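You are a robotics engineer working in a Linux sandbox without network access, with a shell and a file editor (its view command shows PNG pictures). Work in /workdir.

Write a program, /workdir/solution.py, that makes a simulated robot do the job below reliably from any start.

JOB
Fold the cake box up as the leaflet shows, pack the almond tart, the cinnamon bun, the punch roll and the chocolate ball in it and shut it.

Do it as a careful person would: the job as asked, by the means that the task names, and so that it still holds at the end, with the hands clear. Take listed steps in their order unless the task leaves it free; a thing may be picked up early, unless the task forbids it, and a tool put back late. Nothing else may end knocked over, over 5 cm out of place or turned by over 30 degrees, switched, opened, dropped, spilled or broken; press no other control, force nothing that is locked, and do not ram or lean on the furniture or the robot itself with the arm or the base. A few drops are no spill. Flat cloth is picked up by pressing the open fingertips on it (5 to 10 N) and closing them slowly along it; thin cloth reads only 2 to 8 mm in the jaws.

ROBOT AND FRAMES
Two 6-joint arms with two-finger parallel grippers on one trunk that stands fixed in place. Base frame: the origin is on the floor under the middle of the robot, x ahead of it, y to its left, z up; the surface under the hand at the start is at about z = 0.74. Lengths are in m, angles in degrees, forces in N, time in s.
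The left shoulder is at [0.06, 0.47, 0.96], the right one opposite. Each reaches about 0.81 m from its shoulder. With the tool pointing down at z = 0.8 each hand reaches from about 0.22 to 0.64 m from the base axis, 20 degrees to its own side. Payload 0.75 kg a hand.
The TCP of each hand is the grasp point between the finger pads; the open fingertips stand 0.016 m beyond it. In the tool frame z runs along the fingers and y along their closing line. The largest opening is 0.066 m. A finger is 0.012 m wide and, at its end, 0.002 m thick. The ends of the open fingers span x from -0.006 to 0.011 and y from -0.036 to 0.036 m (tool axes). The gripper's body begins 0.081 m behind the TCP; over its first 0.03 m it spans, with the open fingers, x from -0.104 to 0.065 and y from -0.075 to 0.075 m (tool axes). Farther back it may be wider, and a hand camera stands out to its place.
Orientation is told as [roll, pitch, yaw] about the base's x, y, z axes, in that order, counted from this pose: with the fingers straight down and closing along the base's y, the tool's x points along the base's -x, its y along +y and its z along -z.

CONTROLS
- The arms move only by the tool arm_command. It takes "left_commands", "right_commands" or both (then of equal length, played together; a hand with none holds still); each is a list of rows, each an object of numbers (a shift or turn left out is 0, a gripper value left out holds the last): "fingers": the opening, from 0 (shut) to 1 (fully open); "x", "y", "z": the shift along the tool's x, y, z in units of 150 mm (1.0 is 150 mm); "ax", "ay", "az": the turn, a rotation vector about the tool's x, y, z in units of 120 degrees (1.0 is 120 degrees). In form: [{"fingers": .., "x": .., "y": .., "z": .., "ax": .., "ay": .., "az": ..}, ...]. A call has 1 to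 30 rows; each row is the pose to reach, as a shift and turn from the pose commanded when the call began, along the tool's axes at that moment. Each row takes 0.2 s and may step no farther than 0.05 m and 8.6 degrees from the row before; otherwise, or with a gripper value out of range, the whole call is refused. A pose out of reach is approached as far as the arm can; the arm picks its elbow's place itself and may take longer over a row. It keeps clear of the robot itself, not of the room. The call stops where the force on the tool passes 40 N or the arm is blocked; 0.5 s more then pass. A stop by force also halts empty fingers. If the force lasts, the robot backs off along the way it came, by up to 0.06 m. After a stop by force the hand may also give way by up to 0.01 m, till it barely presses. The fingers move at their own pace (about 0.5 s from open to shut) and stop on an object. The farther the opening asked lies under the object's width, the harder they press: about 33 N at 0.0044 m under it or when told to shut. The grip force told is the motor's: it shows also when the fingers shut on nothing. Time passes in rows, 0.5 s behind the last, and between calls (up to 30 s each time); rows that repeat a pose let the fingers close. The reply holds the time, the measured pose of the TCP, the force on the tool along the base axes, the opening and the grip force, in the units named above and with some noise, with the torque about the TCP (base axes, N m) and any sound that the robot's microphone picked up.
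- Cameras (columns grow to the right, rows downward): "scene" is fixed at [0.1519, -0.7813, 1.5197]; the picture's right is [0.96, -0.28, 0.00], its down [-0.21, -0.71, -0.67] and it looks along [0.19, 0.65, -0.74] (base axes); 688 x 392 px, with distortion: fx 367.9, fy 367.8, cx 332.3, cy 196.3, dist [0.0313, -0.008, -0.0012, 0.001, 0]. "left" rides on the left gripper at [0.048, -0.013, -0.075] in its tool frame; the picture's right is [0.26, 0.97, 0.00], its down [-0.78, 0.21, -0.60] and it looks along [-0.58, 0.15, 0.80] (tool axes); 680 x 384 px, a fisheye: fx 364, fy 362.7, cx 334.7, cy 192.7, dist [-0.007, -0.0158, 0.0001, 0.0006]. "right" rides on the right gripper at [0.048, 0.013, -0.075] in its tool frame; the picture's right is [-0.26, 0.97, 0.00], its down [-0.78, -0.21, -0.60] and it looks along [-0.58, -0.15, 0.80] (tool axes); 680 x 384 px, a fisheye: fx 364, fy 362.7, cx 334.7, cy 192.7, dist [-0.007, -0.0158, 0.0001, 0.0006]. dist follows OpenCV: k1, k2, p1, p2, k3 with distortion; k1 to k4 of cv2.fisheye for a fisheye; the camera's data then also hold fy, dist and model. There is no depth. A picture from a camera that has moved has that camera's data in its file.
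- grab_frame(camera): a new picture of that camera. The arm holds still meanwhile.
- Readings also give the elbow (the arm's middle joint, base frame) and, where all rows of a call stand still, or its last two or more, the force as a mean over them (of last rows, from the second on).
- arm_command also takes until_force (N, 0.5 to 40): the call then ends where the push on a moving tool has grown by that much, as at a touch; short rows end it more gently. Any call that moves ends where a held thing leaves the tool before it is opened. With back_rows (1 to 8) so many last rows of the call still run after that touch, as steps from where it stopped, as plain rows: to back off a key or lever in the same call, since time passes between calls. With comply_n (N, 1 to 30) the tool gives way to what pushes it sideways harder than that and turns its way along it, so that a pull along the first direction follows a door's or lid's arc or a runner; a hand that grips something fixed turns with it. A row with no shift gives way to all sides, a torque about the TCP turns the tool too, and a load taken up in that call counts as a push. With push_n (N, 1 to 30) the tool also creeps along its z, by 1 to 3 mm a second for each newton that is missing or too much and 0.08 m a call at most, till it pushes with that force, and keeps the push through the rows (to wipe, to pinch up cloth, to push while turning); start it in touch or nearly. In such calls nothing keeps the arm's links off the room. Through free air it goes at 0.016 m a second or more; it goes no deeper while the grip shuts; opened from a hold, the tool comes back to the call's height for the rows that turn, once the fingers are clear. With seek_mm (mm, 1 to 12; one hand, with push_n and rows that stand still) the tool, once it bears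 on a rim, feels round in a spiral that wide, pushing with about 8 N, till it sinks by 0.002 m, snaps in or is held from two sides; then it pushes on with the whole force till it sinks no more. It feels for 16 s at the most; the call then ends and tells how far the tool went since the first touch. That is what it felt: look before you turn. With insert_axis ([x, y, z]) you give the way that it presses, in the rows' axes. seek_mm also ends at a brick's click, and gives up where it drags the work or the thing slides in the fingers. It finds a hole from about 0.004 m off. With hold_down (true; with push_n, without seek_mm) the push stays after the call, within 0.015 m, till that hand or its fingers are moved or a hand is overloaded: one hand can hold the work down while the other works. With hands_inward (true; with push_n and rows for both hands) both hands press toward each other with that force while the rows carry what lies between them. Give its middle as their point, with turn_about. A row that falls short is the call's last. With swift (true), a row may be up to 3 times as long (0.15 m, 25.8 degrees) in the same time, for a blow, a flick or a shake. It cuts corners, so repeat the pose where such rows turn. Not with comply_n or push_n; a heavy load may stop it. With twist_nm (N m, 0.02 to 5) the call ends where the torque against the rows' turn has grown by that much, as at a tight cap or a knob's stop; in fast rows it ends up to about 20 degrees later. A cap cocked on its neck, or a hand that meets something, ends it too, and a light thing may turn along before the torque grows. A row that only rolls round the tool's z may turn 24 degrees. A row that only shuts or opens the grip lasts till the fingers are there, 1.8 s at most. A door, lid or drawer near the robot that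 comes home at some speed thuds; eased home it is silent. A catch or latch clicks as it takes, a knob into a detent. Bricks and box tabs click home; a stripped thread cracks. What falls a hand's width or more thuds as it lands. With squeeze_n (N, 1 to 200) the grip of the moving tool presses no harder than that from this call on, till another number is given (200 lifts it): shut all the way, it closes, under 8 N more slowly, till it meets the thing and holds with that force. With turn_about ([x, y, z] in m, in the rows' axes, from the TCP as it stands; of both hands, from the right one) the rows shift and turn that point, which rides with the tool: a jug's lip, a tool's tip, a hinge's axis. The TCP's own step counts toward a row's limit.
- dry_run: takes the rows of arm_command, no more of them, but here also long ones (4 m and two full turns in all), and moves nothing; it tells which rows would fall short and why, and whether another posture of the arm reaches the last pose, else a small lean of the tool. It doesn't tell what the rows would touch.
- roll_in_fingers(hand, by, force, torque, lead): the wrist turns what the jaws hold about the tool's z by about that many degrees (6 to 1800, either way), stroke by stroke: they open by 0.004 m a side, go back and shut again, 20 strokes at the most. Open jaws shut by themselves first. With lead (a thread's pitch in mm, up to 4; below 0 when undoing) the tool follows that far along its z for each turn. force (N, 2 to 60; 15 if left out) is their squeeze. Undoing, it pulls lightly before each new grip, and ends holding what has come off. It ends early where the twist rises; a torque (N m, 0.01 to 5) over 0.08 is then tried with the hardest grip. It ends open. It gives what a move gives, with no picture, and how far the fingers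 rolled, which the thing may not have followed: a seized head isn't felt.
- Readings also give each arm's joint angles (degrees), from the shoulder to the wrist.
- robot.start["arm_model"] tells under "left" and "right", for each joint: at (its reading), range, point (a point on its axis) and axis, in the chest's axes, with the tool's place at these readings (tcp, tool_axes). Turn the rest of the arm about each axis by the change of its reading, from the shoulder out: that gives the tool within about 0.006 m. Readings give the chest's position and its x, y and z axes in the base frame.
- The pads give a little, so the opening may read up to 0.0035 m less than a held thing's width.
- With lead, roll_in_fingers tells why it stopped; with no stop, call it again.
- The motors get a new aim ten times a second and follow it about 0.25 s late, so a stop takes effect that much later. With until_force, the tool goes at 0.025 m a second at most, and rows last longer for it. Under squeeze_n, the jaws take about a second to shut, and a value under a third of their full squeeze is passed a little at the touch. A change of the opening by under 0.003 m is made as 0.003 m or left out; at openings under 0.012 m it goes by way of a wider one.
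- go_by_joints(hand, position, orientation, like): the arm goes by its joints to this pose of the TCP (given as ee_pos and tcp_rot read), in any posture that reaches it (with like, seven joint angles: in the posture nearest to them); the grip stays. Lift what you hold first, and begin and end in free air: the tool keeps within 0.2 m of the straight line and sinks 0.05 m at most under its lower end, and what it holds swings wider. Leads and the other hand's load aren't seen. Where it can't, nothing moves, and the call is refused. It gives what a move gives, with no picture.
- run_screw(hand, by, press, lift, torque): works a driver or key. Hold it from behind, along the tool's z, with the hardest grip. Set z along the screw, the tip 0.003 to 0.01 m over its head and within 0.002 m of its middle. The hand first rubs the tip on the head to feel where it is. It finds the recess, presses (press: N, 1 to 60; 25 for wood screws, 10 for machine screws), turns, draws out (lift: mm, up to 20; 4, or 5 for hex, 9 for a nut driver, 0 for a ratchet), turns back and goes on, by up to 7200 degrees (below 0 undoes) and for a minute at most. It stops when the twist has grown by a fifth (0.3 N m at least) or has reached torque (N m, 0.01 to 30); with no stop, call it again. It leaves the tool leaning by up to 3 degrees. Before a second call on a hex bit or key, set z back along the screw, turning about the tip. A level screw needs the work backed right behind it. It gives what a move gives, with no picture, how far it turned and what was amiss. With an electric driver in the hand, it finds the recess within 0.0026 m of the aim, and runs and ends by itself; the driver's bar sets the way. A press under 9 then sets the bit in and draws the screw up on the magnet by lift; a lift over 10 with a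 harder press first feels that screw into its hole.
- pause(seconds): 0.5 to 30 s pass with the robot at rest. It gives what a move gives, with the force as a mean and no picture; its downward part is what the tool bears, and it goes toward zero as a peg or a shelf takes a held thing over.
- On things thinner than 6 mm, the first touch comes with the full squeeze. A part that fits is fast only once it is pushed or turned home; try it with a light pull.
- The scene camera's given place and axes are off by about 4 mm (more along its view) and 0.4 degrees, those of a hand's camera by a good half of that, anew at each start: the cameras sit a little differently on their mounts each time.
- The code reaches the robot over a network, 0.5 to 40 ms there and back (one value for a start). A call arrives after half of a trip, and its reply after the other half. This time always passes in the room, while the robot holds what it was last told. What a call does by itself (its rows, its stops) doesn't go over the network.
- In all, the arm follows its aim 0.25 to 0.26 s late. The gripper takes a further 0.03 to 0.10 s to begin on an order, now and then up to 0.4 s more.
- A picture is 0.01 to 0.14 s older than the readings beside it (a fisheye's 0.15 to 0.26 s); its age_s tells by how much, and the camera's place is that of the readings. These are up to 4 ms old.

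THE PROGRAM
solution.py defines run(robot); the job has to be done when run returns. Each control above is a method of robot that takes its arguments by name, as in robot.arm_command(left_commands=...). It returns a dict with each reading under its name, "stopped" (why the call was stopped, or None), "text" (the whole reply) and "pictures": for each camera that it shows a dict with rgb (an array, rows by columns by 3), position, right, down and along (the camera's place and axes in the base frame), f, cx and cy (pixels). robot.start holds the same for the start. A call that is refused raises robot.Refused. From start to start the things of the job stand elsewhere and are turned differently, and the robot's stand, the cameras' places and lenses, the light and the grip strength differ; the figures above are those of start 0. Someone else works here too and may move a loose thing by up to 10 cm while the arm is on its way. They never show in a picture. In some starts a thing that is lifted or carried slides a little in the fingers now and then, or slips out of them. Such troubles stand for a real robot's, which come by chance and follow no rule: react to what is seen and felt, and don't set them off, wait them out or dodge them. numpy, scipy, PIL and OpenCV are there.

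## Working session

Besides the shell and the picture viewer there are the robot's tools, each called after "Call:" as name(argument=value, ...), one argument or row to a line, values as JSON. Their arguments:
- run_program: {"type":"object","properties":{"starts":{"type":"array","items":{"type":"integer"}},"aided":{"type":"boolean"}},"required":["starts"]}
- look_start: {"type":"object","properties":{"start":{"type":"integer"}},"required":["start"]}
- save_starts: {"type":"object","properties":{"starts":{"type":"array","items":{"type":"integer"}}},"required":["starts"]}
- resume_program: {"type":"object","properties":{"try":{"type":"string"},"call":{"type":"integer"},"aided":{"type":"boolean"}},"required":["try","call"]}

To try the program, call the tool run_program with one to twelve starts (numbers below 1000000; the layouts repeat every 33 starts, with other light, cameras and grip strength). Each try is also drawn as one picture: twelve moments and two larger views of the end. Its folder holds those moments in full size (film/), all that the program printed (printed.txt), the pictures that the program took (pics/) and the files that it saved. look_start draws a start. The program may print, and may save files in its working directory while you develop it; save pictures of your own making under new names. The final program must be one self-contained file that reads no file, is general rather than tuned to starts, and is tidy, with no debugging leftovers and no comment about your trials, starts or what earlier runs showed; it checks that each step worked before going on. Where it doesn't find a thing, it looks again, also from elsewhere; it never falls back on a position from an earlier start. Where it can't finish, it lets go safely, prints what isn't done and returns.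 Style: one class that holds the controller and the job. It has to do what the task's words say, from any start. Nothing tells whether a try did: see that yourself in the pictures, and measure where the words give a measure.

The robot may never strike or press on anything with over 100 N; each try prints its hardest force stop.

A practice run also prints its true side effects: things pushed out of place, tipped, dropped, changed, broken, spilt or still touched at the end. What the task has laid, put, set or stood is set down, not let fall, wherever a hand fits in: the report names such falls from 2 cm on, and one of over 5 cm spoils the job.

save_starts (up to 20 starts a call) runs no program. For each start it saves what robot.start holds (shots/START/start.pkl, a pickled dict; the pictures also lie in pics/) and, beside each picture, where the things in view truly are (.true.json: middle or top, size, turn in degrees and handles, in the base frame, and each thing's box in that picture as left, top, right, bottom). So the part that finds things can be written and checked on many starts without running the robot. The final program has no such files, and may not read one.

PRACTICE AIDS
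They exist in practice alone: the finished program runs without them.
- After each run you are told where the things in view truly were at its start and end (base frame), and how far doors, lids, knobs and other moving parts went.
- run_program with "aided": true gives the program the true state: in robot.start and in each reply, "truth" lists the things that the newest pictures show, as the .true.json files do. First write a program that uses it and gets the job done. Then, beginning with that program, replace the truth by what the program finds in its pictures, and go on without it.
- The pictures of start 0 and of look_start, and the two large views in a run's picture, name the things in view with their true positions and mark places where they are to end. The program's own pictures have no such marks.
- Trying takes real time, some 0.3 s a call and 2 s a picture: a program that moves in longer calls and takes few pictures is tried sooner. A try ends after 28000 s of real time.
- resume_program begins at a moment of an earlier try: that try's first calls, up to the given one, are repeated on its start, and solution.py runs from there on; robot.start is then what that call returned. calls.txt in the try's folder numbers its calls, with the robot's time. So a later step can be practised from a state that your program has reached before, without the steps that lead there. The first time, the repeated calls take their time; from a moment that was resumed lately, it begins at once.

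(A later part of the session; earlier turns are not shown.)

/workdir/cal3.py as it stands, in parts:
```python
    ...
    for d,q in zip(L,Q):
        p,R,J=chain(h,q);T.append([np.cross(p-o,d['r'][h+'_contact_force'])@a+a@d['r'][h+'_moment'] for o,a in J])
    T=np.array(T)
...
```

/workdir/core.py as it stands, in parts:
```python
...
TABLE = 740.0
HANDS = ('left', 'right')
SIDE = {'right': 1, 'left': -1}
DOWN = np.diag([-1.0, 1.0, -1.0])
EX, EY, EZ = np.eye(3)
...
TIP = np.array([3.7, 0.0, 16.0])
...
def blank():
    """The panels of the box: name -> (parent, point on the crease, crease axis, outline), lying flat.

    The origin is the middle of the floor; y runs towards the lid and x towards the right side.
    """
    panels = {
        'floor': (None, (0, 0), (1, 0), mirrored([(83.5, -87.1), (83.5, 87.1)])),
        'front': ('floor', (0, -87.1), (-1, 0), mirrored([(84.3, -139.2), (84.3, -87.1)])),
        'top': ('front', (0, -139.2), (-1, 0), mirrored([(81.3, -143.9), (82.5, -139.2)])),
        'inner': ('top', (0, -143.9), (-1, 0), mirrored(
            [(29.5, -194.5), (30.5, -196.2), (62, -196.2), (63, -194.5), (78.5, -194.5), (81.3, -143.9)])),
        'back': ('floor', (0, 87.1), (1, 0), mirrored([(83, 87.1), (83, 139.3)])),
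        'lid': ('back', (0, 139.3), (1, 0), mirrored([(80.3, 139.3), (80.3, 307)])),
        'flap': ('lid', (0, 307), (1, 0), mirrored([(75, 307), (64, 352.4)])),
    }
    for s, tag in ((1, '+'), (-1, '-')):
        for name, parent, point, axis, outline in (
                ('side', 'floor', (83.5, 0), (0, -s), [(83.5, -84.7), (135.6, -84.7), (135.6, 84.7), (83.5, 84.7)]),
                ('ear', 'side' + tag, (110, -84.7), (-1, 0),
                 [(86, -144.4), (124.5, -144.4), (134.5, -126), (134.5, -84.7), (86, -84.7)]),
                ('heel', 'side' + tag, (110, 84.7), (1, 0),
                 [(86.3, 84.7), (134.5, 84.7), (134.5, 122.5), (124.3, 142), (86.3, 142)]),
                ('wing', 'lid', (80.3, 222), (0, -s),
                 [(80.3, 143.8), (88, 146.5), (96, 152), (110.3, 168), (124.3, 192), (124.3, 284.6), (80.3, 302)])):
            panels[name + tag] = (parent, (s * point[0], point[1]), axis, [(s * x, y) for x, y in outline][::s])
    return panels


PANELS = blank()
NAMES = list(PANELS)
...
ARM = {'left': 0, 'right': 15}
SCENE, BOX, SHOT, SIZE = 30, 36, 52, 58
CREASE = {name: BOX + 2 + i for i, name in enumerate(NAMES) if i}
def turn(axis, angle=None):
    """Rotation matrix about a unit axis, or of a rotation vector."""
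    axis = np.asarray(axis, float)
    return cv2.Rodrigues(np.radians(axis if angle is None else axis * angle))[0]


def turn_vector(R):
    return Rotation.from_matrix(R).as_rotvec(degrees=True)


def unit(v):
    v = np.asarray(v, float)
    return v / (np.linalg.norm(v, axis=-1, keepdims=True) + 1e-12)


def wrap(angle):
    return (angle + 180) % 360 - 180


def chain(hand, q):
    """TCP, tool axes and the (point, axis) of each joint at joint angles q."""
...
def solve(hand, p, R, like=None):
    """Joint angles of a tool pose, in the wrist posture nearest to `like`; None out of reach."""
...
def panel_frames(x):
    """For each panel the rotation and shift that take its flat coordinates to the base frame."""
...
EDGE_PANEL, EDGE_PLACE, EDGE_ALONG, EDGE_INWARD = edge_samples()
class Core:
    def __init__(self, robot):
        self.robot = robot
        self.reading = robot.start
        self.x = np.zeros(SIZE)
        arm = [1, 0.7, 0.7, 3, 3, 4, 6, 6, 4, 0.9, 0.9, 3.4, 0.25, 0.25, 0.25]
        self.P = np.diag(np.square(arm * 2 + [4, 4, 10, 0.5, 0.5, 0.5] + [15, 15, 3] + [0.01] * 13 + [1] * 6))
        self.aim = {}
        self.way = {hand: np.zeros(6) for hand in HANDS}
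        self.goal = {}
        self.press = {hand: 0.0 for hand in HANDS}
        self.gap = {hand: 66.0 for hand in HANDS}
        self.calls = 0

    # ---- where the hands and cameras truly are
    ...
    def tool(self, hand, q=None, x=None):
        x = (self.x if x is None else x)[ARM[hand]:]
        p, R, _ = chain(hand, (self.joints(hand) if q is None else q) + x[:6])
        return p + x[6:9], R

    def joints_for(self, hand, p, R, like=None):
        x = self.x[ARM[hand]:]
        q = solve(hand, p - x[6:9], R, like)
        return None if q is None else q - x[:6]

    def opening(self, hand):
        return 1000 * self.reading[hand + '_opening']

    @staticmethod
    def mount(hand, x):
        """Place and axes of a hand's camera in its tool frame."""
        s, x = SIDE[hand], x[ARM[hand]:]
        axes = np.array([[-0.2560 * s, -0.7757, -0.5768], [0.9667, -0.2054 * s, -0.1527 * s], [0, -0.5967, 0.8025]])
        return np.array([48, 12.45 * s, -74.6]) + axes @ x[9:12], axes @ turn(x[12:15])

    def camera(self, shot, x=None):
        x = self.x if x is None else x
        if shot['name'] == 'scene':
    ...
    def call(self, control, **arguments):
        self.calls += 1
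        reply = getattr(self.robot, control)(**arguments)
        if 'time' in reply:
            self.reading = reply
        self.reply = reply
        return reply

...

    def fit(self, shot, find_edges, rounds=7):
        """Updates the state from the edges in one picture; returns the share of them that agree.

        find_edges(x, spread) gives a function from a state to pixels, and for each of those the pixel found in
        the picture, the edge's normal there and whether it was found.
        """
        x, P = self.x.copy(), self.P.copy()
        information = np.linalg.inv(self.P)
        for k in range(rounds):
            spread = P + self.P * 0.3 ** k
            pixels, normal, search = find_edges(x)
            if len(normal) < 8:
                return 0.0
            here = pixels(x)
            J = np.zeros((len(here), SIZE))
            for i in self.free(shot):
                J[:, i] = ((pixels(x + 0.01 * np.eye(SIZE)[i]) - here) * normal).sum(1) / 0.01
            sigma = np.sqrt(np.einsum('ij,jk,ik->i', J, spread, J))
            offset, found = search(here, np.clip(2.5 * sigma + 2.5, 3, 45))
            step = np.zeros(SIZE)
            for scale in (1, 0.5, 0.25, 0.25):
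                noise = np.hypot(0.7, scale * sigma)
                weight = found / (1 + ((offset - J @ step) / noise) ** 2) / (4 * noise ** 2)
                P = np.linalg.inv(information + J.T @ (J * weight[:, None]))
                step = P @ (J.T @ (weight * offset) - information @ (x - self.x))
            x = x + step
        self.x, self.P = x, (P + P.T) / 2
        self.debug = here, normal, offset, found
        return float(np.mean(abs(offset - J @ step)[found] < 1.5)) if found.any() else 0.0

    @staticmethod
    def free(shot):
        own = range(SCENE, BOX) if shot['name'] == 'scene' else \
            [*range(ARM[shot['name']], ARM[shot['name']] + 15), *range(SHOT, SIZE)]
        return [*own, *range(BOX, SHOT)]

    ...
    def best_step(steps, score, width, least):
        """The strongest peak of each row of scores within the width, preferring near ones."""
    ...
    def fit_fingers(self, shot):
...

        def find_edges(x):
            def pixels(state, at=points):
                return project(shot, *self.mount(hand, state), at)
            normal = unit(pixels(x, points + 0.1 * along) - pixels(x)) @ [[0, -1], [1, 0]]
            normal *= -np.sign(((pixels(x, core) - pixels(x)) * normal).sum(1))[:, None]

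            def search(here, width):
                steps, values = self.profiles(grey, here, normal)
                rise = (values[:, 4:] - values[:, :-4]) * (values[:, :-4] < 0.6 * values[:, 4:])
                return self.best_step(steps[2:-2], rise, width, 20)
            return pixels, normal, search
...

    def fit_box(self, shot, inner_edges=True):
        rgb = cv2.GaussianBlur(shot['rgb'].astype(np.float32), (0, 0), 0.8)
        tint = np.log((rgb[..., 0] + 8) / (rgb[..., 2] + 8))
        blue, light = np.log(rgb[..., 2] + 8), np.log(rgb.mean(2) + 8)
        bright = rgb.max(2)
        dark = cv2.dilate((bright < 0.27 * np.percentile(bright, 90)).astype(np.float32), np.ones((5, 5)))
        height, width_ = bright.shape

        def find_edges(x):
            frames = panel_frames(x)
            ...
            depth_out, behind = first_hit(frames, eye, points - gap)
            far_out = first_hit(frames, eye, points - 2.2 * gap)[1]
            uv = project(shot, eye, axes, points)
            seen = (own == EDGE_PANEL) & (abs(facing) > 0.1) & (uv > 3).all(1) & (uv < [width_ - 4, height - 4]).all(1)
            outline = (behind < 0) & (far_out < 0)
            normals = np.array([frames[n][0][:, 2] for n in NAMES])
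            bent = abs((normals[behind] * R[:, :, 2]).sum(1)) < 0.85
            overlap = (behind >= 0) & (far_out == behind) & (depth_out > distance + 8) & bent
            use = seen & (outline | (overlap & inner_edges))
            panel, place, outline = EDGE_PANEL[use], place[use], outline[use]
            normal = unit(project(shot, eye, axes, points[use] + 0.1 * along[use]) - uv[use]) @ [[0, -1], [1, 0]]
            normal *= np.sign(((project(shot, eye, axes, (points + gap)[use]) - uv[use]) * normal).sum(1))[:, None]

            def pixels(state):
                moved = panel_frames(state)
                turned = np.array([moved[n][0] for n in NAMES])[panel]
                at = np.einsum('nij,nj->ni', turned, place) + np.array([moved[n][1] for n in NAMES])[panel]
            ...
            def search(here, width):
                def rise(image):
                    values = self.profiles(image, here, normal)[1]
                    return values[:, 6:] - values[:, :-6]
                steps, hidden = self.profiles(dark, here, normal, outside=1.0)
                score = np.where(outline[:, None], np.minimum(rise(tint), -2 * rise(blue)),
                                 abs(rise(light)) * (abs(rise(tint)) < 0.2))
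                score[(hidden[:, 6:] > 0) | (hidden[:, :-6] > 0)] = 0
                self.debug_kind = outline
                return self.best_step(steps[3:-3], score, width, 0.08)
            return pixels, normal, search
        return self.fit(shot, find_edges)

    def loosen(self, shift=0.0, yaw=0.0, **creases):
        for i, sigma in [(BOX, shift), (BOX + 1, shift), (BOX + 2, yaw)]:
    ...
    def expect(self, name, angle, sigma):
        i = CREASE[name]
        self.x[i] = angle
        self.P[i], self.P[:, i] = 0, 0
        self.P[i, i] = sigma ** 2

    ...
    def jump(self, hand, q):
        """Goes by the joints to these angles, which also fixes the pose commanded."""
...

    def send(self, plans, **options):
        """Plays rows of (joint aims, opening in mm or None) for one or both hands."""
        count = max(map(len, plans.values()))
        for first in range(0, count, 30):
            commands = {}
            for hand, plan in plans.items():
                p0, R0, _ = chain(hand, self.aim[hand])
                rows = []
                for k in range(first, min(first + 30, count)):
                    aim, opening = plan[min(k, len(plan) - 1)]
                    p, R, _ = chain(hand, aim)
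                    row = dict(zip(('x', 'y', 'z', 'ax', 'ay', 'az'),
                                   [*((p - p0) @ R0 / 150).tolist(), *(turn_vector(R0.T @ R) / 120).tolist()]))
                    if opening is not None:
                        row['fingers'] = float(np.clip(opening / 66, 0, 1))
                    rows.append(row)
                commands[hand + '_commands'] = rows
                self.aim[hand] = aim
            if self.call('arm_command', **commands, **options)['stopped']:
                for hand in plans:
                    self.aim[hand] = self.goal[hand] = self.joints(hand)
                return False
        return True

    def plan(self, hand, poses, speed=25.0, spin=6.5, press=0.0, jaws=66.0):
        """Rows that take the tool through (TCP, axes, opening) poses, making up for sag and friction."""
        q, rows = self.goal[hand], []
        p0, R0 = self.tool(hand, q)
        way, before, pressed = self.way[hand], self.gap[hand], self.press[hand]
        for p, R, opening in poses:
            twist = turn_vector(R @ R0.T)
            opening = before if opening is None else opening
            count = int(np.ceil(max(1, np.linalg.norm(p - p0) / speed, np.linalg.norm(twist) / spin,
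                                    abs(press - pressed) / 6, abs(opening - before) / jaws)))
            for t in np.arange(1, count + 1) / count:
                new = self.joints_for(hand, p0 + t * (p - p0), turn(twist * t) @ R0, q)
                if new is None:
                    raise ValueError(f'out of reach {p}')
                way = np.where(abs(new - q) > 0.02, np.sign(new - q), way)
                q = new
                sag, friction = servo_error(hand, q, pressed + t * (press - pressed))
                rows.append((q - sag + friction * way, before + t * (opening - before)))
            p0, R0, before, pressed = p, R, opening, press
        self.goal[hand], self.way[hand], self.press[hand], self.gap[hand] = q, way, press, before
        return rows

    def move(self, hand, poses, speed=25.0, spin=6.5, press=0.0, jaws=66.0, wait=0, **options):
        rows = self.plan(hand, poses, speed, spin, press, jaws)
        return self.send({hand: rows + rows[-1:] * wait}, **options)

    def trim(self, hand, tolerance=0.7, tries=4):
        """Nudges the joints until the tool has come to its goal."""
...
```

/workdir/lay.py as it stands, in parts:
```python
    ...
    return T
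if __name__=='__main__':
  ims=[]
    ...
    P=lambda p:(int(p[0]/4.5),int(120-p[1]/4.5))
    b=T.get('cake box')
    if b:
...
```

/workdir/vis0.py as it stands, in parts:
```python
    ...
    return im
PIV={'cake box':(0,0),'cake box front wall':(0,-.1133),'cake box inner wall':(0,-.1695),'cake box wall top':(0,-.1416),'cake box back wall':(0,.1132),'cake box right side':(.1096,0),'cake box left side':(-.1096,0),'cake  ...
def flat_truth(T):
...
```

View /workdir/v/a.png

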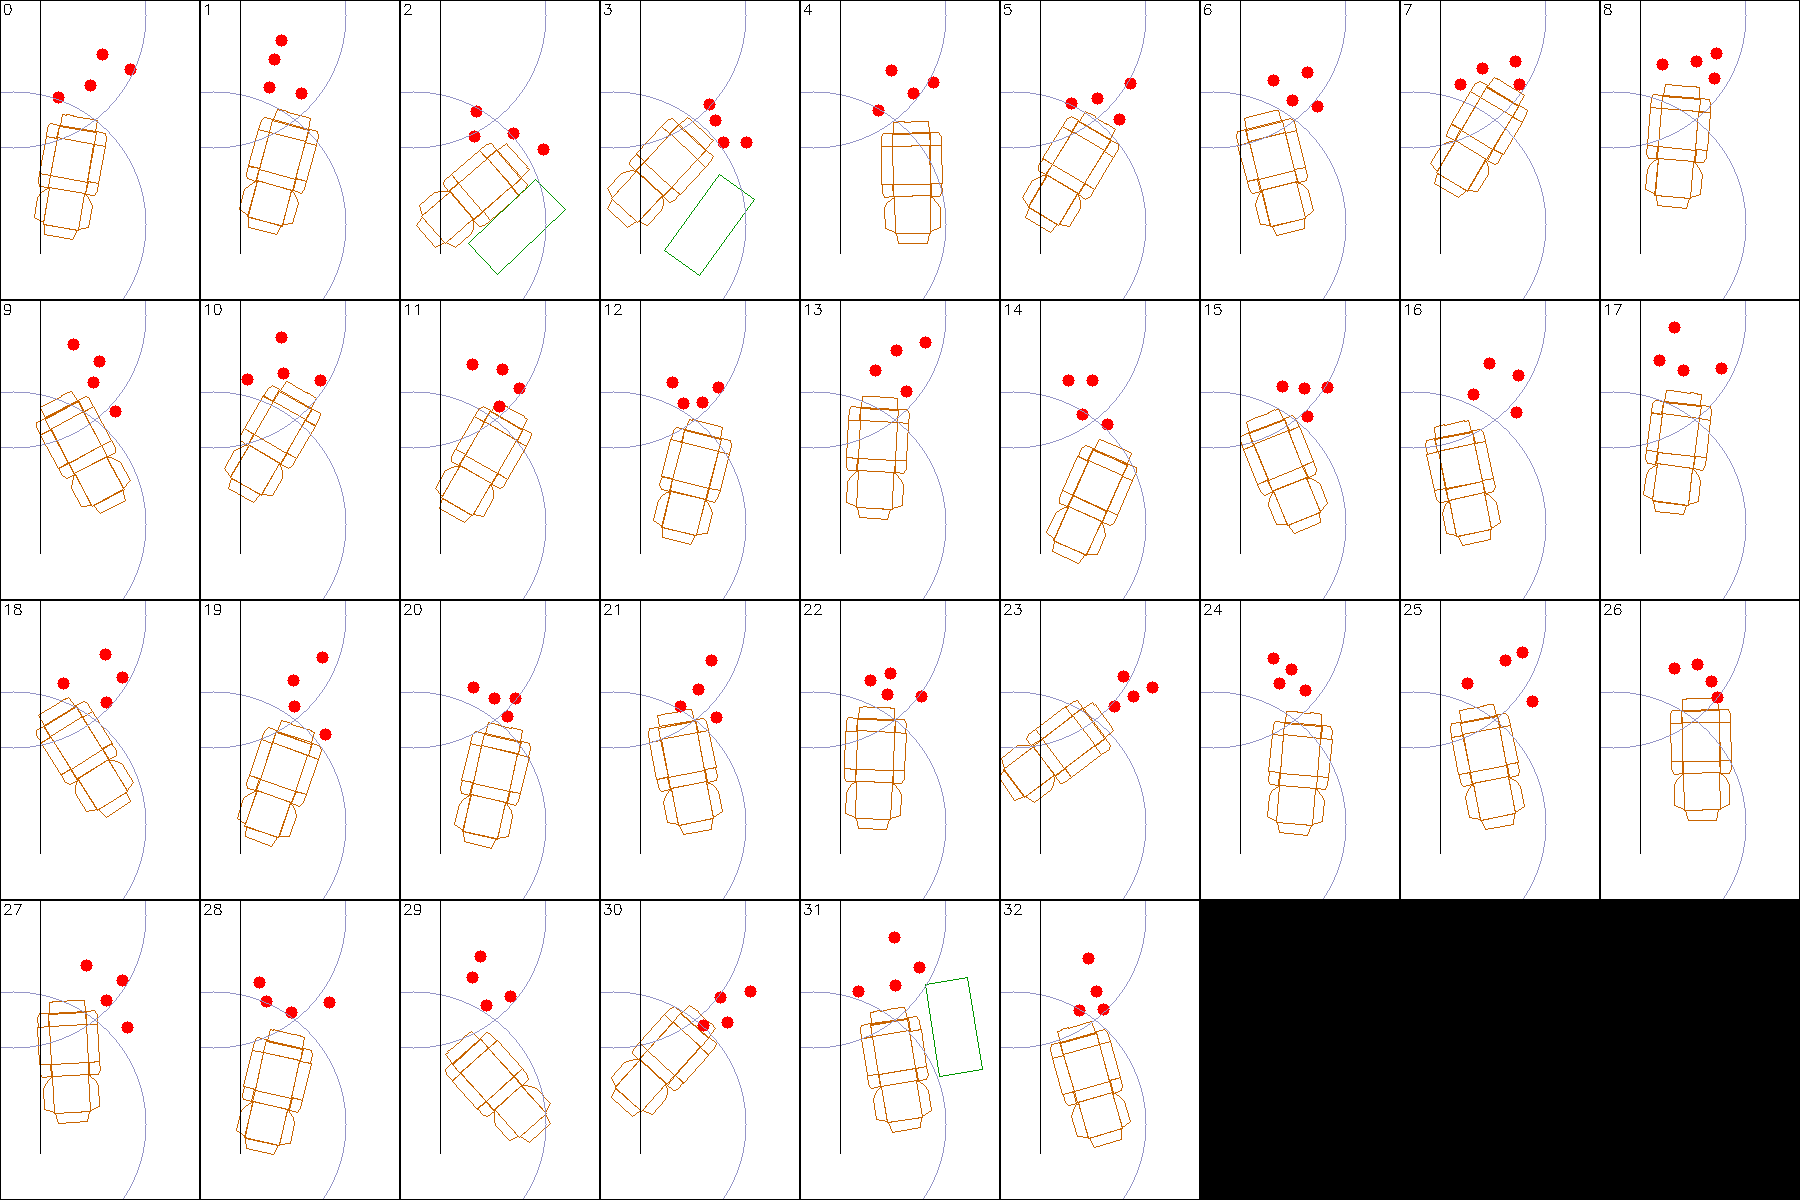

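```bash
cd /workdir && cp core.py core_old.py && cp dev.py dev_old.py && python3 - <<'E'
s=open('core.py').read()
a=s.index("    def fit(self, shot, find_edges"); b=s.index("    @staticmethod\n    def free(shot)")
s=s[:a]+'''    def fit(self, shot, find_edges, rounds=7):
        """Updates the state from the edges in one picture; returns the share of the expected edges that agree.

        find_edges(x) gives a function from a state to pixels, the edges' normals there, and a search along those.
        """
        x, P = self.x.copy(), self.P.copy()
        information = np.linalg.inv(self.P)
        for k in range(rounds):
            spread = P + self.P * 0.3 ** k
            pixels, normal, search = find_edges(x)
            if len(normal) < 8:
                return 0.0
            here = pixels(x)
            J = np.zeros((len(here), SIZE))
            for i in self.free(shot):
                J[:, i] = ((pixels(x + 0.01 * np.eye(SIZE)[i]) - here) * normal).sum(1) / 0.01
            sigma = np.sqrt(np.einsum('ij,jk,ik->i', J, spread, J))
            offset, found, expected = search(here, np.clip(2.5 * sigma + 2.5, 3, 45))
            step = np.zeros(SIZE)
            for scale in (1, 0.5, 0.25, 0.25):
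                noise = np.hypot(0.7, scale * sigma)
                weight = found / (1 + ((offset - J @ step) / noise) ** 2) / (4 * noise ** 2)
                P = np.linalg.inv(information + J.T @ (J * weight[:, None]))
                step = P @ (J.T @ (weight * offset) - information @ (x - self.x))
            x = x + step
        self.x, self.P = x, (P + P.T) / 2
        self.debug = here, normal, offset, found  # DEV
        return float((found & expected & (abs(offset - J @ step) < 1.5)).sum() / max(expected.sum(), 20))

'''+s[b:]
s=s.replace("return self.best_step(steps[2:-2], rise, width, 20)","return *self.best_step(steps[2:-2], rise, width, 20), np.ones(len(here), bool)")
s=s.replace("    def fit_box(self, shot, inner_edges=True):\n","    def box_edges(self, shot):\n")
s=s.replace("        def find_edges(x):\n            frames = panel_frames(x)","        def find_edges(x, panels=NAMES):\n            frames = panel_frames(x)")
s=s.replace("use = seen & (outline | (overlap & inner_edges))","use = seen & (outline | overlap) & np.isin(EDGE_PANEL, [NAMES.index(n) for n in panels])")
s=s.replace("""                self.debug_kind = outline
                return self.best_step(steps[3:-3], score, width, 0.08)
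            return pixels, normal, search
        return self.fit(shot, find_edges)

    def loosen(self, shift=0.0, yaw=0.0, **creases):""","""                clear = hidden[:, abs(steps) < 3].max(1, initial=0) == 0
                return *self.best_step(steps[3:-3], score, width, 0.08), clear & outline
            return pixels, normal, search
        return find_edges

    def fit_box(self, shot):
        return self.fit(shot, self.box_edges(shot))

    def loosen(self, shift=0.0, yaw=0.0):""")
a=s.index("    def send(self, plans"); b=s.index("    def plan(self, hand")
s=s[:a]+'''    def send(self, plans, **options):
        """Plays rows of (joint aims, opening in mm or None) for one or both hands; False if they were stopped."""
        steps = {hand: [] for hand in plans}
        for hand, plan in plans.items():
            last = self.aim[hand]
            for aim, opening in plan:
                (p0, R0, _), (p, R, _) = chain(hand, last), chain(hand, aim)
                parts = int(max(np.linalg.norm(p - p0) / 46, np.linalg.norm(turn_vector(R0.T @ R)) / 8.2)) + 1
                steps[hand] += [(last + (aim - last) * (k + 1) / parts, opening) for k in range(parts)]
                last = aim
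        count = max(map(len, steps.values()))
        for first in range(0, count, 30):
            commands = {}
            for hand, plan in steps.items():
                p0, R0, _ = chain(hand, self.aim[hand])
                rows = []
                for k in range(first, min(first + 30, count)):
                    aim, opening = plan[min(k, len(plan) - 1)]
                    p, R, _ = chain(hand, aim)
                    row = dict(zip(('x', 'y', 'z', 'ax', 'ay', 'az'),
                                   [*((p - p0) @ R0 / 150).tolist(), *(turn_vector(R0.T @ R) / 120).tolist()]))
                    if opening is not None:
                        row['fingers'] = float(np.clip(opening / 66, 0, 1))
                    rows.append(row)
                commands[hand + '_commands'] = rows
                self.aim[hand] = aim
            if self.call('arm_command', **commands, **options)['stopped']:
                self.note('STOP ' + self.reading['stopped'], hand)  # DEV
                for hand in plans:
                    self.aim[hand] = self.goal[hand] = self.joints(hand)
                    self.way[hand], self.press[hand], self.gap[hand] = np.zeros(6), 0.0, self.opening(hand)
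                return False
        return True

'''+s[b:]
s=s.replace("        self.calls = 0\n","        self.calls = 0  # DEV\n").replace("        self.calls += 1\n","        self.calls += 1  # DEV\n").replace("        self.reply = reply\n","        self.reply = reply  # DEV\n")
open('core.py','w').write(s)
E
cat > job.py <<'E'
from core import *

# For each flap that is lifted off the table: the creases it turns by, its width, and where along it to work.
FLAPS = {'side+': (['side+'], 52.1, 0), 'side-': (['side-'], 52.1, 0), 'inner': (['top', 'inner'], 53.0, 0),
         'wing+': (['wing+'], 44.0, -15), 'wing-': (['wing-'], 44.0, 15), 'flap': (['flap'], 45.4, 0)}


class Trouble(Exception):
    """A step could not be done."""


def family(name):
    """A panel and all that hang on it."""
    return [name] + [m for n in NAMES if PANELS[n][0] == name for m in family(n)]


def settled(angle):
    """Where a crease springs back to from a fold by this angle."""
    return max(0.0, 0.57 * (angle - 11))


class Job(Core):
    # ---- the box's frame

    def at(self, point):
        R, t = panel_frames(self.x)['floor']
        return t - EZ + R @ np.array(point, float)

    def along(self, direction):
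        return turn(EZ, self.x[BOX + 2]) @ np.array(direction, float)

    def angle(self, *creases):
        return sum(self.x[CREASE[name]] for name in creases)

    def grip(self, hand):
        return self.reading[hand + '_gripper_force']

    # ---- looking at the box

    def scan(self, find_edges, creases, angles):
        """Of these angles for a flap, the one whose outline the picture shows best."""
        scores = []
        for angle in angles:
            x = self.x.copy()
            x[[CREASE[name] for name in creases]] = angle / len(creases)
            pixels, normal, search = find_edges(x, family(creases[0]))
            if len(normal) == 0:
                scores.append(0.0)
                continue
            offset, found, expected = search(pixels(x), np.full(len(normal), 5.0))
            fits = found * np.exp(-(offset / 2.5) ** 2)
            scores.append(fits.sum() - 0.5 * (expected * (1 - fits)).sum())
        self.scores = np.round(scores)  # DEV
        return angles[int(np.argmax(scores))]

    def locate(self, hand, shift=5.0, yaw=2.0, creases=(), angles=()):
        """Takes a picture and finds the box in it; the given creases may stand at any of the given angles."""
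        shot = self.photo(hand)
        find_edges = self.box_edges(shot)
        self.loosen(shift, yaw)
        if creases:
            x, P = self.x.copy(), self.P.copy()
            others = [name for name in NAMES if name not in family(creases[0])]
            self.fit(shot, lambda state: find_edges(state, others), 5)
            angle = self.scan(find_edges, creases, angles)
            self.x[:BOX], self.P = x[:BOX], P
            for name in creases:
                self.expect(name, angle / len(creases), 4 / len(creases))
        share = self.fit(shot, find_edges)
        self.seen(shot, share, creases)  # DEV
        return share

    # ---- simple moves

    def hover(self, hand, p, R, height=110.0):
        """Rises clear of the box and goes over a place."""
        p0, R0 = self.tool(hand, self.goal[hand])
        if p0[2] < TABLE + height - 5:
            self.move(hand, [(np.r_[p0[:2], TABLE + height], R0, None)])
        q = self.joints_for(hand, np.r_[p[:2], TABLE + height], R)
        if q is None:
            raise Trouble('a place is out of reach')
        if abs(q - self.goal[hand]).max() > 0.5:
            self.jump(hand, q)

    def park(self, hand):
        p0, R0 = self.tool(hand, self.goal.get(hand))
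        if hand in self.goal and p0[2] < TABLE + 150:
            self.move(hand, [(np.r_[p0[:2], TABLE + 160], R0, None)])
        self.jump(hand, solve(hand, np.array([300, -400 * SIDE[hand], 1000.0]), DOWN))

    def upright(self, hand, p, across):
        """Axes of a tool that points down and closes along a direction, with the wrist turned least."""
        choices = [np.c_[np.cross(s * across, -EZ), s * across, -EZ] for s in (1, -1)]
        joints = [self.joints_for(hand, p, R) for R in choices]
        if joints[0] is None:
            raise Trouble('a place is out of reach')
        return choices[int(abs(joints[1][5]) < abs(joints[0][5]))]

    def drag(self, place, tolerance=12.0):
        """Slides the box to (x, y, yaw) with the right hand's open fingertips pressed on its floor."""
        hand = 'right'
        for _ in range(8):
            start = self.x[BOX:BOX + 3].copy()
            way = np.array([*(place[:2] - start[:2]), wrap(place[2] - start[2])])
            if np.hypot(*way[:2]) < tolerance and abs(way[2]) < tolerance / 3:
                return
            way += np.r_[6 * unit(way[:2]), np.clip(way[2], -4, 4)]
            R0 = self.upright(hand, self.at([0, 0, 30]), self.along(EY))

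            def pose(t, z):
                R = turn(EZ, t * way[2]) @ R0
                return np.r_[start[:2] + t * way[:2], TABLE + z] - R @ TIP, R, 66
            self.hover(hand, *pose(0, 0)[:2])
            self.move(hand, [pose(0, 25), pose(0, 8)])
            self.move(hand, [pose(0, 3.4)], speed=3, press=20, wait=1)
            p0, turned = self.tool(hand)
            self.move(hand, [pose(1, 3.4)], speed=10, spin=2.5, press=20, wait=1)
            p, R = self.tool(hand)
            self.move(hand, [(p + 6 * EZ, R, 66)], speed=4)
            self.x[BOX:BOX + 3] += [*(p - p0)[:2], 0.8 * turn_vector(R @ turned.T)[2]]
            self.hover(hand, p, R, 130)
            self.locate(hand, 8, 3 + abs(way[2]) / 4)
        raise Trouble('the box does not slide to its place')

    # ---- folding flaps that lie flat

    def stance(self, name):
        """Poses with one fingertip `inset` behind a flap's crease and the other beyond the flap, rolled inward."""
        creases, width, offset = FLAPS[name]
        parent, _, axis, _ = PANELS[creases[0]]
        R, t = panel_frames(self.x)[parent]
        point = np.mean([PANELS[c][1] for c in creases], 0) + offset * np.array(axis)
        crease, out = np.r_[(t + R @ [*point, 0])[:2], TABLE], unit(np.cross(EZ, R @ [*axis, 0]))
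        R0 = self.upright('right', crease + 30 * EZ, out)
        inner = -np.sign(R0[:, 1] @ out)

        def pose(inset, z, roll, span, opening=None):
            rolled = turn(np.cross(out, EZ), roll) @ R0
            tip = crease - inset * out + (z + 3.4) * EZ
            return tip - rolled @ (TIP + [0, inner * span / 2, 0]), rolled, span if opening is None else opening
        return pose

    def set_tips(self, pose, inset, span, press, roll=0.0):
        """Sets the inner fingertip on the card and the outer one on the table."""
        roll -= np.degrees(2.1 / span)
        self.move('right', [pose(inset, 20, roll, span), pose(inset, 4, roll, span)])
        self.trim('right')
        self.move('right', [pose(inset, 0, roll, span)], speed=3, press=press, wait=1)
        return roll

    def take_off(self, opening):
        """Eases the press, opens the fingers and draws them away along their length."""
        p, R = self.tool('right')
        self.move('right', [(p + 3 * EZ, R, None)])
        self.move('right', [(p + 3 * EZ + (opening - self.opening('right')) * 0.5 * abs(R[2, 1]) * EZ, R, opening)], wait=1)
        self.move('right', [(p + 25 * EZ - 50 * R[:, 2], R, opening)])

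    def prise(self, name, attempt):
        """Lifts a flat flap: its edge is squeezed toward a fingertip behind the crease, and the hand rolls."""
        width, pose = FLAPS[name][1], self.stance(name)
        inset, press = 6.5, 26
        roll = self.set_tips(pose, inset, width + inset + 3, press, (0, -0.8, 0.8)[attempt % 3])
        self.note('down', name=name)  # DEV
        span, squeeze = width + inset - 2.5, width + inset - 6
        self.move('right', [pose(inset - 1, 0, roll, span, squeeze)], press=press, wait=1)
        self.note('squeeze', name=name)  # DEV
        for r in (24, 44):  # DEV
            self.move('right', [pose(inset - 1, 0, r, span - r / 20, squeeze)], spin=4.5, press=press - r / 8)
            self.note('rolled', name=name)  # DEV
        self.take_off(min(66, width + 14))

    def lever(self, name):
        """Folds a flap on whose edge stands off the table: closes on it as far as it gives way, then rolls."""
        creases, width, _ = FLAPS[name]
        pose, inset, press = self.stance(name), 7, 20
        span = min(66, width * np.cos(np.radians(self.angle(*creases))) + inset + 8)
        self.set_tips(pose, inset, span, press)
        self.note('down', name=name)  # DEV
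        span -= 4
        while span > inset + 2 and self.grip('right') < 4:
            span = max(inset + 2, span - 3.5)
            self.move('right', [pose(inset, 0, 0, span + 1, span)], press=press, wait=1)
        self.note('closed', name=name)  # DEV
        held = self.opening('right')
        self.move('right', [pose(inset, 0, 42, held - 1, span)], spin=5, press=press)
        self.note('rolled', name=name)  # DEV
        if held < 25:
            self.move('right', [pose(inset, 0, 0, held, span)], press=press / 2)
        self.take_off(min(66, held + 20))

    def lift_flap(self, name):
        creases, failed = FLAPS[name][0], 0
        for attempt in range(10):
            self.hover('right', *self.stance(name)(7, 0, 0, 55)[:2], 90)
            self.locate('right', creases=creases, angles=np.arange(0, 80, 4.0))
            angle = self.angle(*creases)
            if angle > 52:
                return
            if angle < 9:
                self.prise(name, failed)
                failed += 1
            else:
                self.lever(name)
        raise Trouble(f'the {name} does not come up')
E
cat > dev.py <<'E'
from job import *
import pickle,os,glob,time
np.set_printoptions(precision=1,suppress=True,linewidth=220)
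TN={'front':'front wall','top':'wall top','inner':'inner wall','back':'back wall','lid':'lid','flap':'lid flap','side+':'right side','side-':'left side','ear+':'right front ear','ear-':'left front ear','heel+':'right back ear','heel-':'left back ear','wing+':'right lid wing','wing-':'left lid wing'}
class Dev(Job):
    def T(s): return {t['name']:t for t in getattr(s,'reply',s.reading).get('truth',[])}
    def true_angles(s):
        T=s.T();return {k:T['cake box '+v]['now'] for k,v in TN.items() if 'cake box '+v in T}
    def true_x(s):
        T=s.T();x=s.x.copy()
        for k,v in s.true_angles().items(): x[CREASE[k]]=v
        F=panel_frames(np.r_[np.zeros(BOX+3),x[BOX+3:]]);a=[];b=[]
        PV={'side+':(83.5,0),'side-':(-83.5,0),'front':(0,-87.1),'back':(0,87.1),'lid':(0,139.3),'top':(0,-139.2),'flap':(0,307)}
        for k,v in PV.items():
            t=T.get('cake box '+TN[k])
            if t: R,o=F[k];a.append((R@[*v,0]+o)[:2]);b.append(1000*np.array(t['pivot'][:2]))
        if 'cake box' in T: a.append([0,0]);b.append(1000*np.array(T['cake box']['centre'][:2]))
        if len(a)<2: return x
        a=np.array(a)@[1,1j];b=np.array(b)@[1,1j]
        r=((b-b.mean())*np.conj(a-a.mean())).sum();r/=abs(r);o=b.mean()-r*a.mean()
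        x[BOX:BOX+3]=[o.real,o.imag,x[BOX+2]+wrap(np.degrees(np.angle(r))-x[BOX+2])];return x
    def track(s): s.x=s.true_x()
    def note(s,tag,hand='right',name=None):
        x=s.true_x();p,Rt=s.tool(hand);op=s.opening(hand);r=s.reading;a=s.true_angles();F=np.array(r[hand+'_contact_force'])
        tips=[p+Rt@(TIP+[0,k*op/2,0]) for k in (1,-1)];extra=[l for l in r['text'].split('\n') if 'sound' in l or 'hear' in l]
        if name in FLAPS:
            cr=FLAPS[name][0];parent,_,ax,_=PANELS[cr[0]];R,t=panel_frames(x)[parent];c=t+R@[*np.mean([PANELS[k][1] for k in cr],0),0];u=unit(np.cross(EZ,R@[*ax,0.]))
            tips=sorted([(round(float((v-c)@u),1),round(float(v[2]-TABLE),1)) for v in tips])
            print(f'[{s.calls}] {name} {tag}: in {tips[0]} out {tips[1]} op {op:.1f} g {s.grip(hand)} F {F@u:.0f},{F[2]:.0f} |',*[a.get(n) for n in (['front']+cr if name=='inner' else cr)],*extra)
        else:
            R,t=panel_frames(x)['floor'];b=s.T().get('cake box',{})
            print(f'[{s.calls}] {tag}: tips',*[(v-t)@R+EZ for v in tips],f'op {op:.1f} g {s.grip(hand)} F',np.round(F@R),'| box',x[BOX:BOX+3],b.get('tilt',''),{k:round(v) for k,v in a.items() if (k in name if name else abs(v)>2)},*extra)
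    def seen(s,shot,share,creases=()):
        x=s.true_x();a=s.true_angles()
        print(f'[{s.calls}] see {shot["name"]} {share:.2f} box',s.x[BOX:BOX+3],'err',(s.x-x)[BOX:BOX+3],{k:(round(s.angle(k)),round(a.get(k,-99))) for k in CREASE if k in creases or abs(s.angle(k)-a.get(k,s.angle(k)))>3})
        s.draw(shot)
    def draw(s,shot,tag=''):
        im=(255*(shot['rgb'][...,::-1]/255.)**0.8).astype(np.uint8);im=cv2.resize(im,None,fx=2,fy=2,interpolation=cv2.INTER_CUBIC)
        here,n,off,found=s.debug
        for u,v,o,f in zip(here,n,off,found):
            cv2.circle(im,tuple(np.int32(u*2+.5)),3,(0,200,0) if f and abs(o)<1.5 else (0,0,255) if f else (255,0,0),-1)
        cv2.putText(im,str(s.calls),(5,40),0,1.4,(0,255,0),3)
        cv2.imwrite(f'fit_{s.calls:04d}{tag}.jpg',im)
    def photo(s,name):
        shot=super().photo(name);pickle.dump((shot,s.x.copy(),s.P.copy(),s.true_x(),s.T()),open(f'shot_{s.calls:04d}.pkl','wb'));return shot
    def save(s,tag=''):
        d={k:v for k,v in s.__dict__.items() if k not in('robot',)};pickle.dump(d,open(f'state_{s.calls}.pkl','wb'));print('checkpoint',tag,s.calls,'t',s.reading['time'])
    def load(s,run,call):
        d=pickle.load(open(glob.glob(f'/workdir/runs/{run:03d}_*/state_{call}.pkl')[0],'rb'));s.__dict__.update(d)
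    def start(s):
        b=s.T()['cake box'];s.x[BOX:BOX+3]=[b['centre'][0]*1000,b['centre'][1]*1000,b['yaw']%360]
        for h in HANDS: s.park(h)
        sh=s.photo('scene');s.seen(sh,s.fit_box(sh))
        for h in ('right','left'):
            for k,(Y,z,yaw,tilt) in enumerate([(40,200,0,(0,10)),(-30,130,-50,(15,0)),(-80,110,50,(-15,-10)),(60,150,100,(0,-20)),(-100,120,-95,(0,0)),(0,120,0,(10,25))] if h=='right' else [(-230,200,90,(-15,0)),(-200,130,40,(-25,0)),(-200,110,-10,(-30,-10)),(-230,130,130,(-10,0)),(-170,120,-60,(-35,0))]):
                R=turn([tilt[0],tilt[1],0])@turn(EZ,yaw)@DOWN;q=s.joints_for(h,s.at([10 if h=='right' else 60,Y,z]),R)
                if q is None or q[1]>66 or abs(q[5])>170: print('skip',k);continue
                s.jump(h,q);sh=s.photo(h)
                if k<2: a=s.fit_fingers(sh)
                s.seen(sh,s.fit_box(sh))
            print(s.x[ARM[h]:ARM[h]+15]);s.park(h)
E
cat > mont.py <<'E'
import cv2,glob,sys,numpy as np,os
def mont(ims,cols,out,scale=1):
    ims=[cv2.resize(i,None,fx=scale,fy=scale,interpolation=cv2.INTER_AREA if scale<1 else cv2.INTER_CUBIC) for i in ims]
    H=max(i.shape[0] for i in ims);W=max(i.shape[1] for i in ims)
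    ims=[cv2.copyMakeBorder(i,0,H-i.shape[0],0,W-i.shape[1],0) for i in ims]
    while len(ims)%cols: ims.append(ims[0]*0)
    cv2.imwrite(out,np.vstack([np.hstack(ims[i:i+cols]) for i in range(0,len(ims),cols)]))
if __name__=='__main__':
    # mont.py RUN pattern|fit cols scale [slice]
    run=glob.glob(f'runs/{int(sys.argv[1]):03d}_*')[0]; pat=sys.argv[2] if len(sys.argv)>2 else ''
    f=sorted(glob.glob(f'{run}/fit_*.jpg')) if pat=='fit' else [x for x in sorted(glob.glob(f'{run}/pics/*{pat}*.png'),key=lambda x:int(os.path.basename(x).split('_')[0])) if '/000_' not in x]
    if len(sys.argv)>5: f=eval('f['+sys.argv[5]+']') if ':' in sys.argv[5] else [x for x in f if any(int(k)==int(os.path.basename(x).replace('fit_','')[:4].split('_')[0]) for k in sys.argv[5].split(','))]
    ims=[]
    for x in f:
        i=cv2.imread(x)
        if pat!='fit': i=(255*(i/255.)**0.75).astype(np.uint8); cv2.putText(i,os.path.basename(x)[:-4],(5,20),0,0.7,(0,255,0),2)
        ims.append(i)
    mont(ims,int(sys.argv[3]) if len(sys.argv)>3 else 3,'v/a.png',float(sys.argv[4]) if len(sys.argv)>4 else 1)
E
cat > solution.py <<'E'
import sys;sys.path.insert(0,'/workdir')
from dev import *
def run(robot):
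    s=Dev(robot);s.start();s.save('cal')
    s.drag(np.array([385,-200,180.]));s.save('A')
    s.lift_flap('side-');s.save()
    s.lift_flap('side+');s.save()
E
```

```text
(no output)
```

Call:
run_program(
  starts=[28],
  aided=true,
)

```text
start 28: the program crashed; ended at 117 s after 101 calls; force stops 0; side effects: none; picture: runs/034_start28/film.png
truly, at the start (base frame, m): cake box middle [0.349, -0.249, 0.741], turned 167.0 degrees; almond tart middle [0.412, 0.036, 0.752], turned 81.0 degrees; cake box inside top [0.349, -0.25, 0.742], turned 167.0 degrees; cinnamon bun middle [0.583, 0.078, 0.753], turned -101.0 degrees; punch roll middle [0.266, 0.167, 0.752], turned 53.0 degrees; chocolate ball middle [0.298, 0.084, 0.756], turned -142.0 degrees; cake box right side middle [0.242, -0.225, 0.741], turned to -0.0 degrees (shut 90.0, open 0.0); cake box front wall middle [0.374, -0.138, 0.741], turned to -0.0 degrees (shut 90.0, open 0.0); cake box back wall middle [0.324, -0.359, 0.741], turned to -0.0 degrees (shut 90.0, open 0.0); cake box left side middle [0.456, -0.273, 0.741], turned to -0.0 degrees (shut 90.0, open 0.0); cake box right front ear middle [0.267, -0.113, 0.741], turned to -0.0 degrees (shut 90.0, open 0.0); cake box inner wall middle [0.386, -0.083, 0.741], turned to -0.0 degrees (shut 90.0, open 0.0); cake box wall top middle [0.38, -0.111, 0.741], turned to -0.0 degrees (shut 90.0, open 0.0); cake box right back ear middle [0.218, -0.334, 0.741], turned to 0.0 degrees (shut 90.0, open 0.0); cake box left front ear middle [0.481, -0.162, 0.741], turned to -0.0 degrees (shut 90.0, open 0.0); cake box left back ear middle [0.431, -0.382, 0.741], turned to 0.0 degrees (shut 90.0, open 0.0)
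truly, at the end (base frame, m): cake box middle [0.382, -0.201, 0.741], turned 171.0 degrees; almond tart middle [0.412, 0.036, 0.752], turned 81.0 degrees; cake box inside top [0.381, -0.202, 0.742], turned 171.0 degrees; cinnamon bun middle [0.583, 0.078, 0.753], turned -101.0 degrees; punch roll middle [0.266, 0.167, 0.752], turned 53.0 degrees; chocolate ball middle [0.298, 0.084, 0.756], turned -142.0 degrees; cake box left side middle [0.49, -0.218, 0.741], turned to 0.0 degrees (shut 90.0, open 0.0); cake box front wall middle [0.4, -0.089, 0.741], turned to 0.0 degrees (shut 90.0, open 0.0); cake box back wall middle [0.364, -0.313, 0.741], turned to -0.0 degrees (shut 90.0, open 0.0); cake box right side middle [0.273, -0.183, 0.741], turned to 0.0 degrees (shut 90.0, open 0.0); cake box wall top middle [0.404, -0.061, 0.741], turned to 0.0 degrees (shut 90.0, open 0.0); cake box left back ear middle [0.471, -0.329, 0.741], turned to 0.1 degrees (shut 90.0, open 0.0); cake box left front ear middle [0.508, -0.106, 0.741], turned to 0.0 degrees (shut 90.0, open 0.0); cake box right back ear middle [0.256, -0.294, 0.741], turned to 0.0 degrees (shut 90.0, open 0.0); cake box right front ear middle [0.292, -0.071, 0.741], turned to 0.0 degrees (shut 90.0, open 0.0); cake box inner wall middle [0.409, -0.033, 0.741], turned to 0.0 degrees (shut 90.0, open 0.0)
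truly, parts that move: cake box right side turns from 90 (shut) to 0 (open) degrees: -0 at the start, -0 to -0 on the way, 0 at the end; cake box front wall turns from 90 (shut) to 0 (open) degrees: -0 at the start, -0 to -0 on the way, 0 at the end; cake box back wall turns from 90 (shut) to 0 (open) degrees: -0 at the start, -0 to -0 on the way, -0 at the end; cake box left side turns from 90 (shut) to 0 (open) degrees: -0 at the start, -0 to -0 on the way, 0 at the end; cake box right front ear turns from 90 (shut) to 0 (open) degrees: -0 at the start, -0 to -0 on the way, 0 at the end; cake box inner wall turns from 90 (shut) to 0 (open) degrees: -0 at the start, -0 to -0 on the way, 0 at the end; cake box wall top turns from 90 (shut) to 0 (open) degrees: -0 at the start, -0 to -0 on the way, 0 at the end; cake box right back ear turns from 90 (shut) to 0 (open) degrees: 0 at the start, 0 to 0 on the way, 0 at the end
[3] see scene 0.89 box [ 344.2 -248.3  167.8] err [-4.7  0.2  0.5] {}
[6] see right 0.97 box [ 343.7 -249.3  167.8] err [-5.1 -0.6  0.6] {}
[9] see right 0.87 box [ 343.2 -247.6  167.7] err [-5.7  1.2  0.5] {}
[12] see right 0.98 box [ 343.8 -246.7  167.7] err [-5.1  2.1  0.5] {}
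[15] see right 0.96 box [ 343.5 -247.2  167.7] err [-5.2  1.5  0.4] {}
[18] see right 0.82 box [ 343.4 -247.1  167.7] err [-5.5  1.7  0.5] {}
[21] see right 0.94 box [ 344.  -247.1  167.7] err [-4.9  1.7  0.5] {}
[ 0.6  0.2 -0.2 -0.4  1.4 -1.5  1.  -1.   1.5  1.4 -1.3  4.1  0.1  0.2  0.2]
[26] see left 1.00 box [ 344.4 -247.4  167.7] err [-4.6  1.3  0.5] {}
[29] see left 0.97 box [ 346.5 -248.7  167.5] err [-2.5 -0.   0.3] {}
[32] see left 0.98 box [ 348.3 -247.9  167.4] err [-0.6  0.8  0.2] {}
skip 3
[35] see left 0.86 box [ 349.  -247.9  167.3] err [0.2 0.8 0.1] {}
[-0.7 -0.1  0.2  0.9  0.  -1.  -3.3 -0.6  1.2 -0.3 -0.6 -0.4 -0.2  0.1  0. ]
checkpoint cal 37 t 39.0
[45] see right 0.97 box [ 380.9 -202.4  170. ] err [-0.3  0.6  0.3] {}
[53] see right 0.98 box [ 381.6 -201.   170.2] err [-0.4  0.5  0.2] {}
[61] see right 0.95 box [ 383.9 -198.   170.5] err [-0.3  0.2  0.1] {}
[69] see right 0.99 box [ 383.3 -198.6  170.6] err [-0.3  0.5  0.3] {}
[77] see right 0.92 box [ 381.5 -200.3  170.8] err [-0.2  0.1  0.3] {}
[85] see right 0.95 box [ 382.5 -199.5  170.8] err [-0.1  0.7  0.2] {}
[93] see right 0.98 box [ 383.2 -199.4  170.9] err [-0.1  0.3  0.2] {}
[101] see right 0.96 box [ 381.6 -200.3  171. ] err [-0.1  0.8  0.1] {}
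Traceback (most recent call last):
  File "solution.py", line 5, in run
    s.drag(np.array([385,-200,180.]));s.save('A')
    ~~~~~~^^^^^^^^^^^^^^^^^^^^^^^^^^^
  File "/workdir/job.py", line 124, in drag
    raise Trouble('the box does not slide to its place')
job.Trouble: the box does not slide to its place
```

```bash
cd /workdir && python3 - <<'E'
s=open('job.py').read()
a=s.index("    def drag(self"); b=s.index("    # ---- folding flaps that lie flat")
s=s[:a]+'''    def drag(self, place, tolerance=12.0):
        """Slides the flat blank to (x, y) with the right hand's open fingertips pressed on its floor."""
        hand = 'right'
        for _ in range(5):
            way = np.r_[place - self.x[BOX:BOX + 2], 0]
            if np.linalg.norm(way) < tolerance:
                return
            R = self.upright(hand, self.at([0, 0, 30]), self.along(EY))
            p = self.at([0, 0, 3.4]) - R @ TIP
            self.hover(hand, p, R)
            self.move(hand, [(p + 22 * EZ, R, 66), (p + 5 * EZ, R, 66)])
            self.move(hand, [(p, R, 66)], speed=3, press=16, wait=1)
            start = self.tool(hand)[0]
            self.move(hand, [(p + way + 5 * unit(way), R, 66)], speed=10, press=16, wait=1)
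            p = self.tool(hand)[0]
            self.move(hand, [(p + 6 * EZ, R, 66)], speed=4)
            self.x[BOX:BOX + 2] += (p - start)[:2]
            self.hover(hand, p, R, 130)
            self.locate(hand, 8, 3)
        raise Trouble('the blank does not slide to its place')

'''+s[b:]
open('job.py','w').write(s)
E
cat > solution.py <<'E'
import sys;sys.path.insert(0,'/workdir')
from dev import *
def run(robot):
    s=Dev(robot);s.load(34,37)
    s.drag(np.array([385,-200.]));s.save('A')
    s.lift_flap('side-');s.save()
    s.lift_flap('side+');s.save()
E
```

```text
(no output)
```

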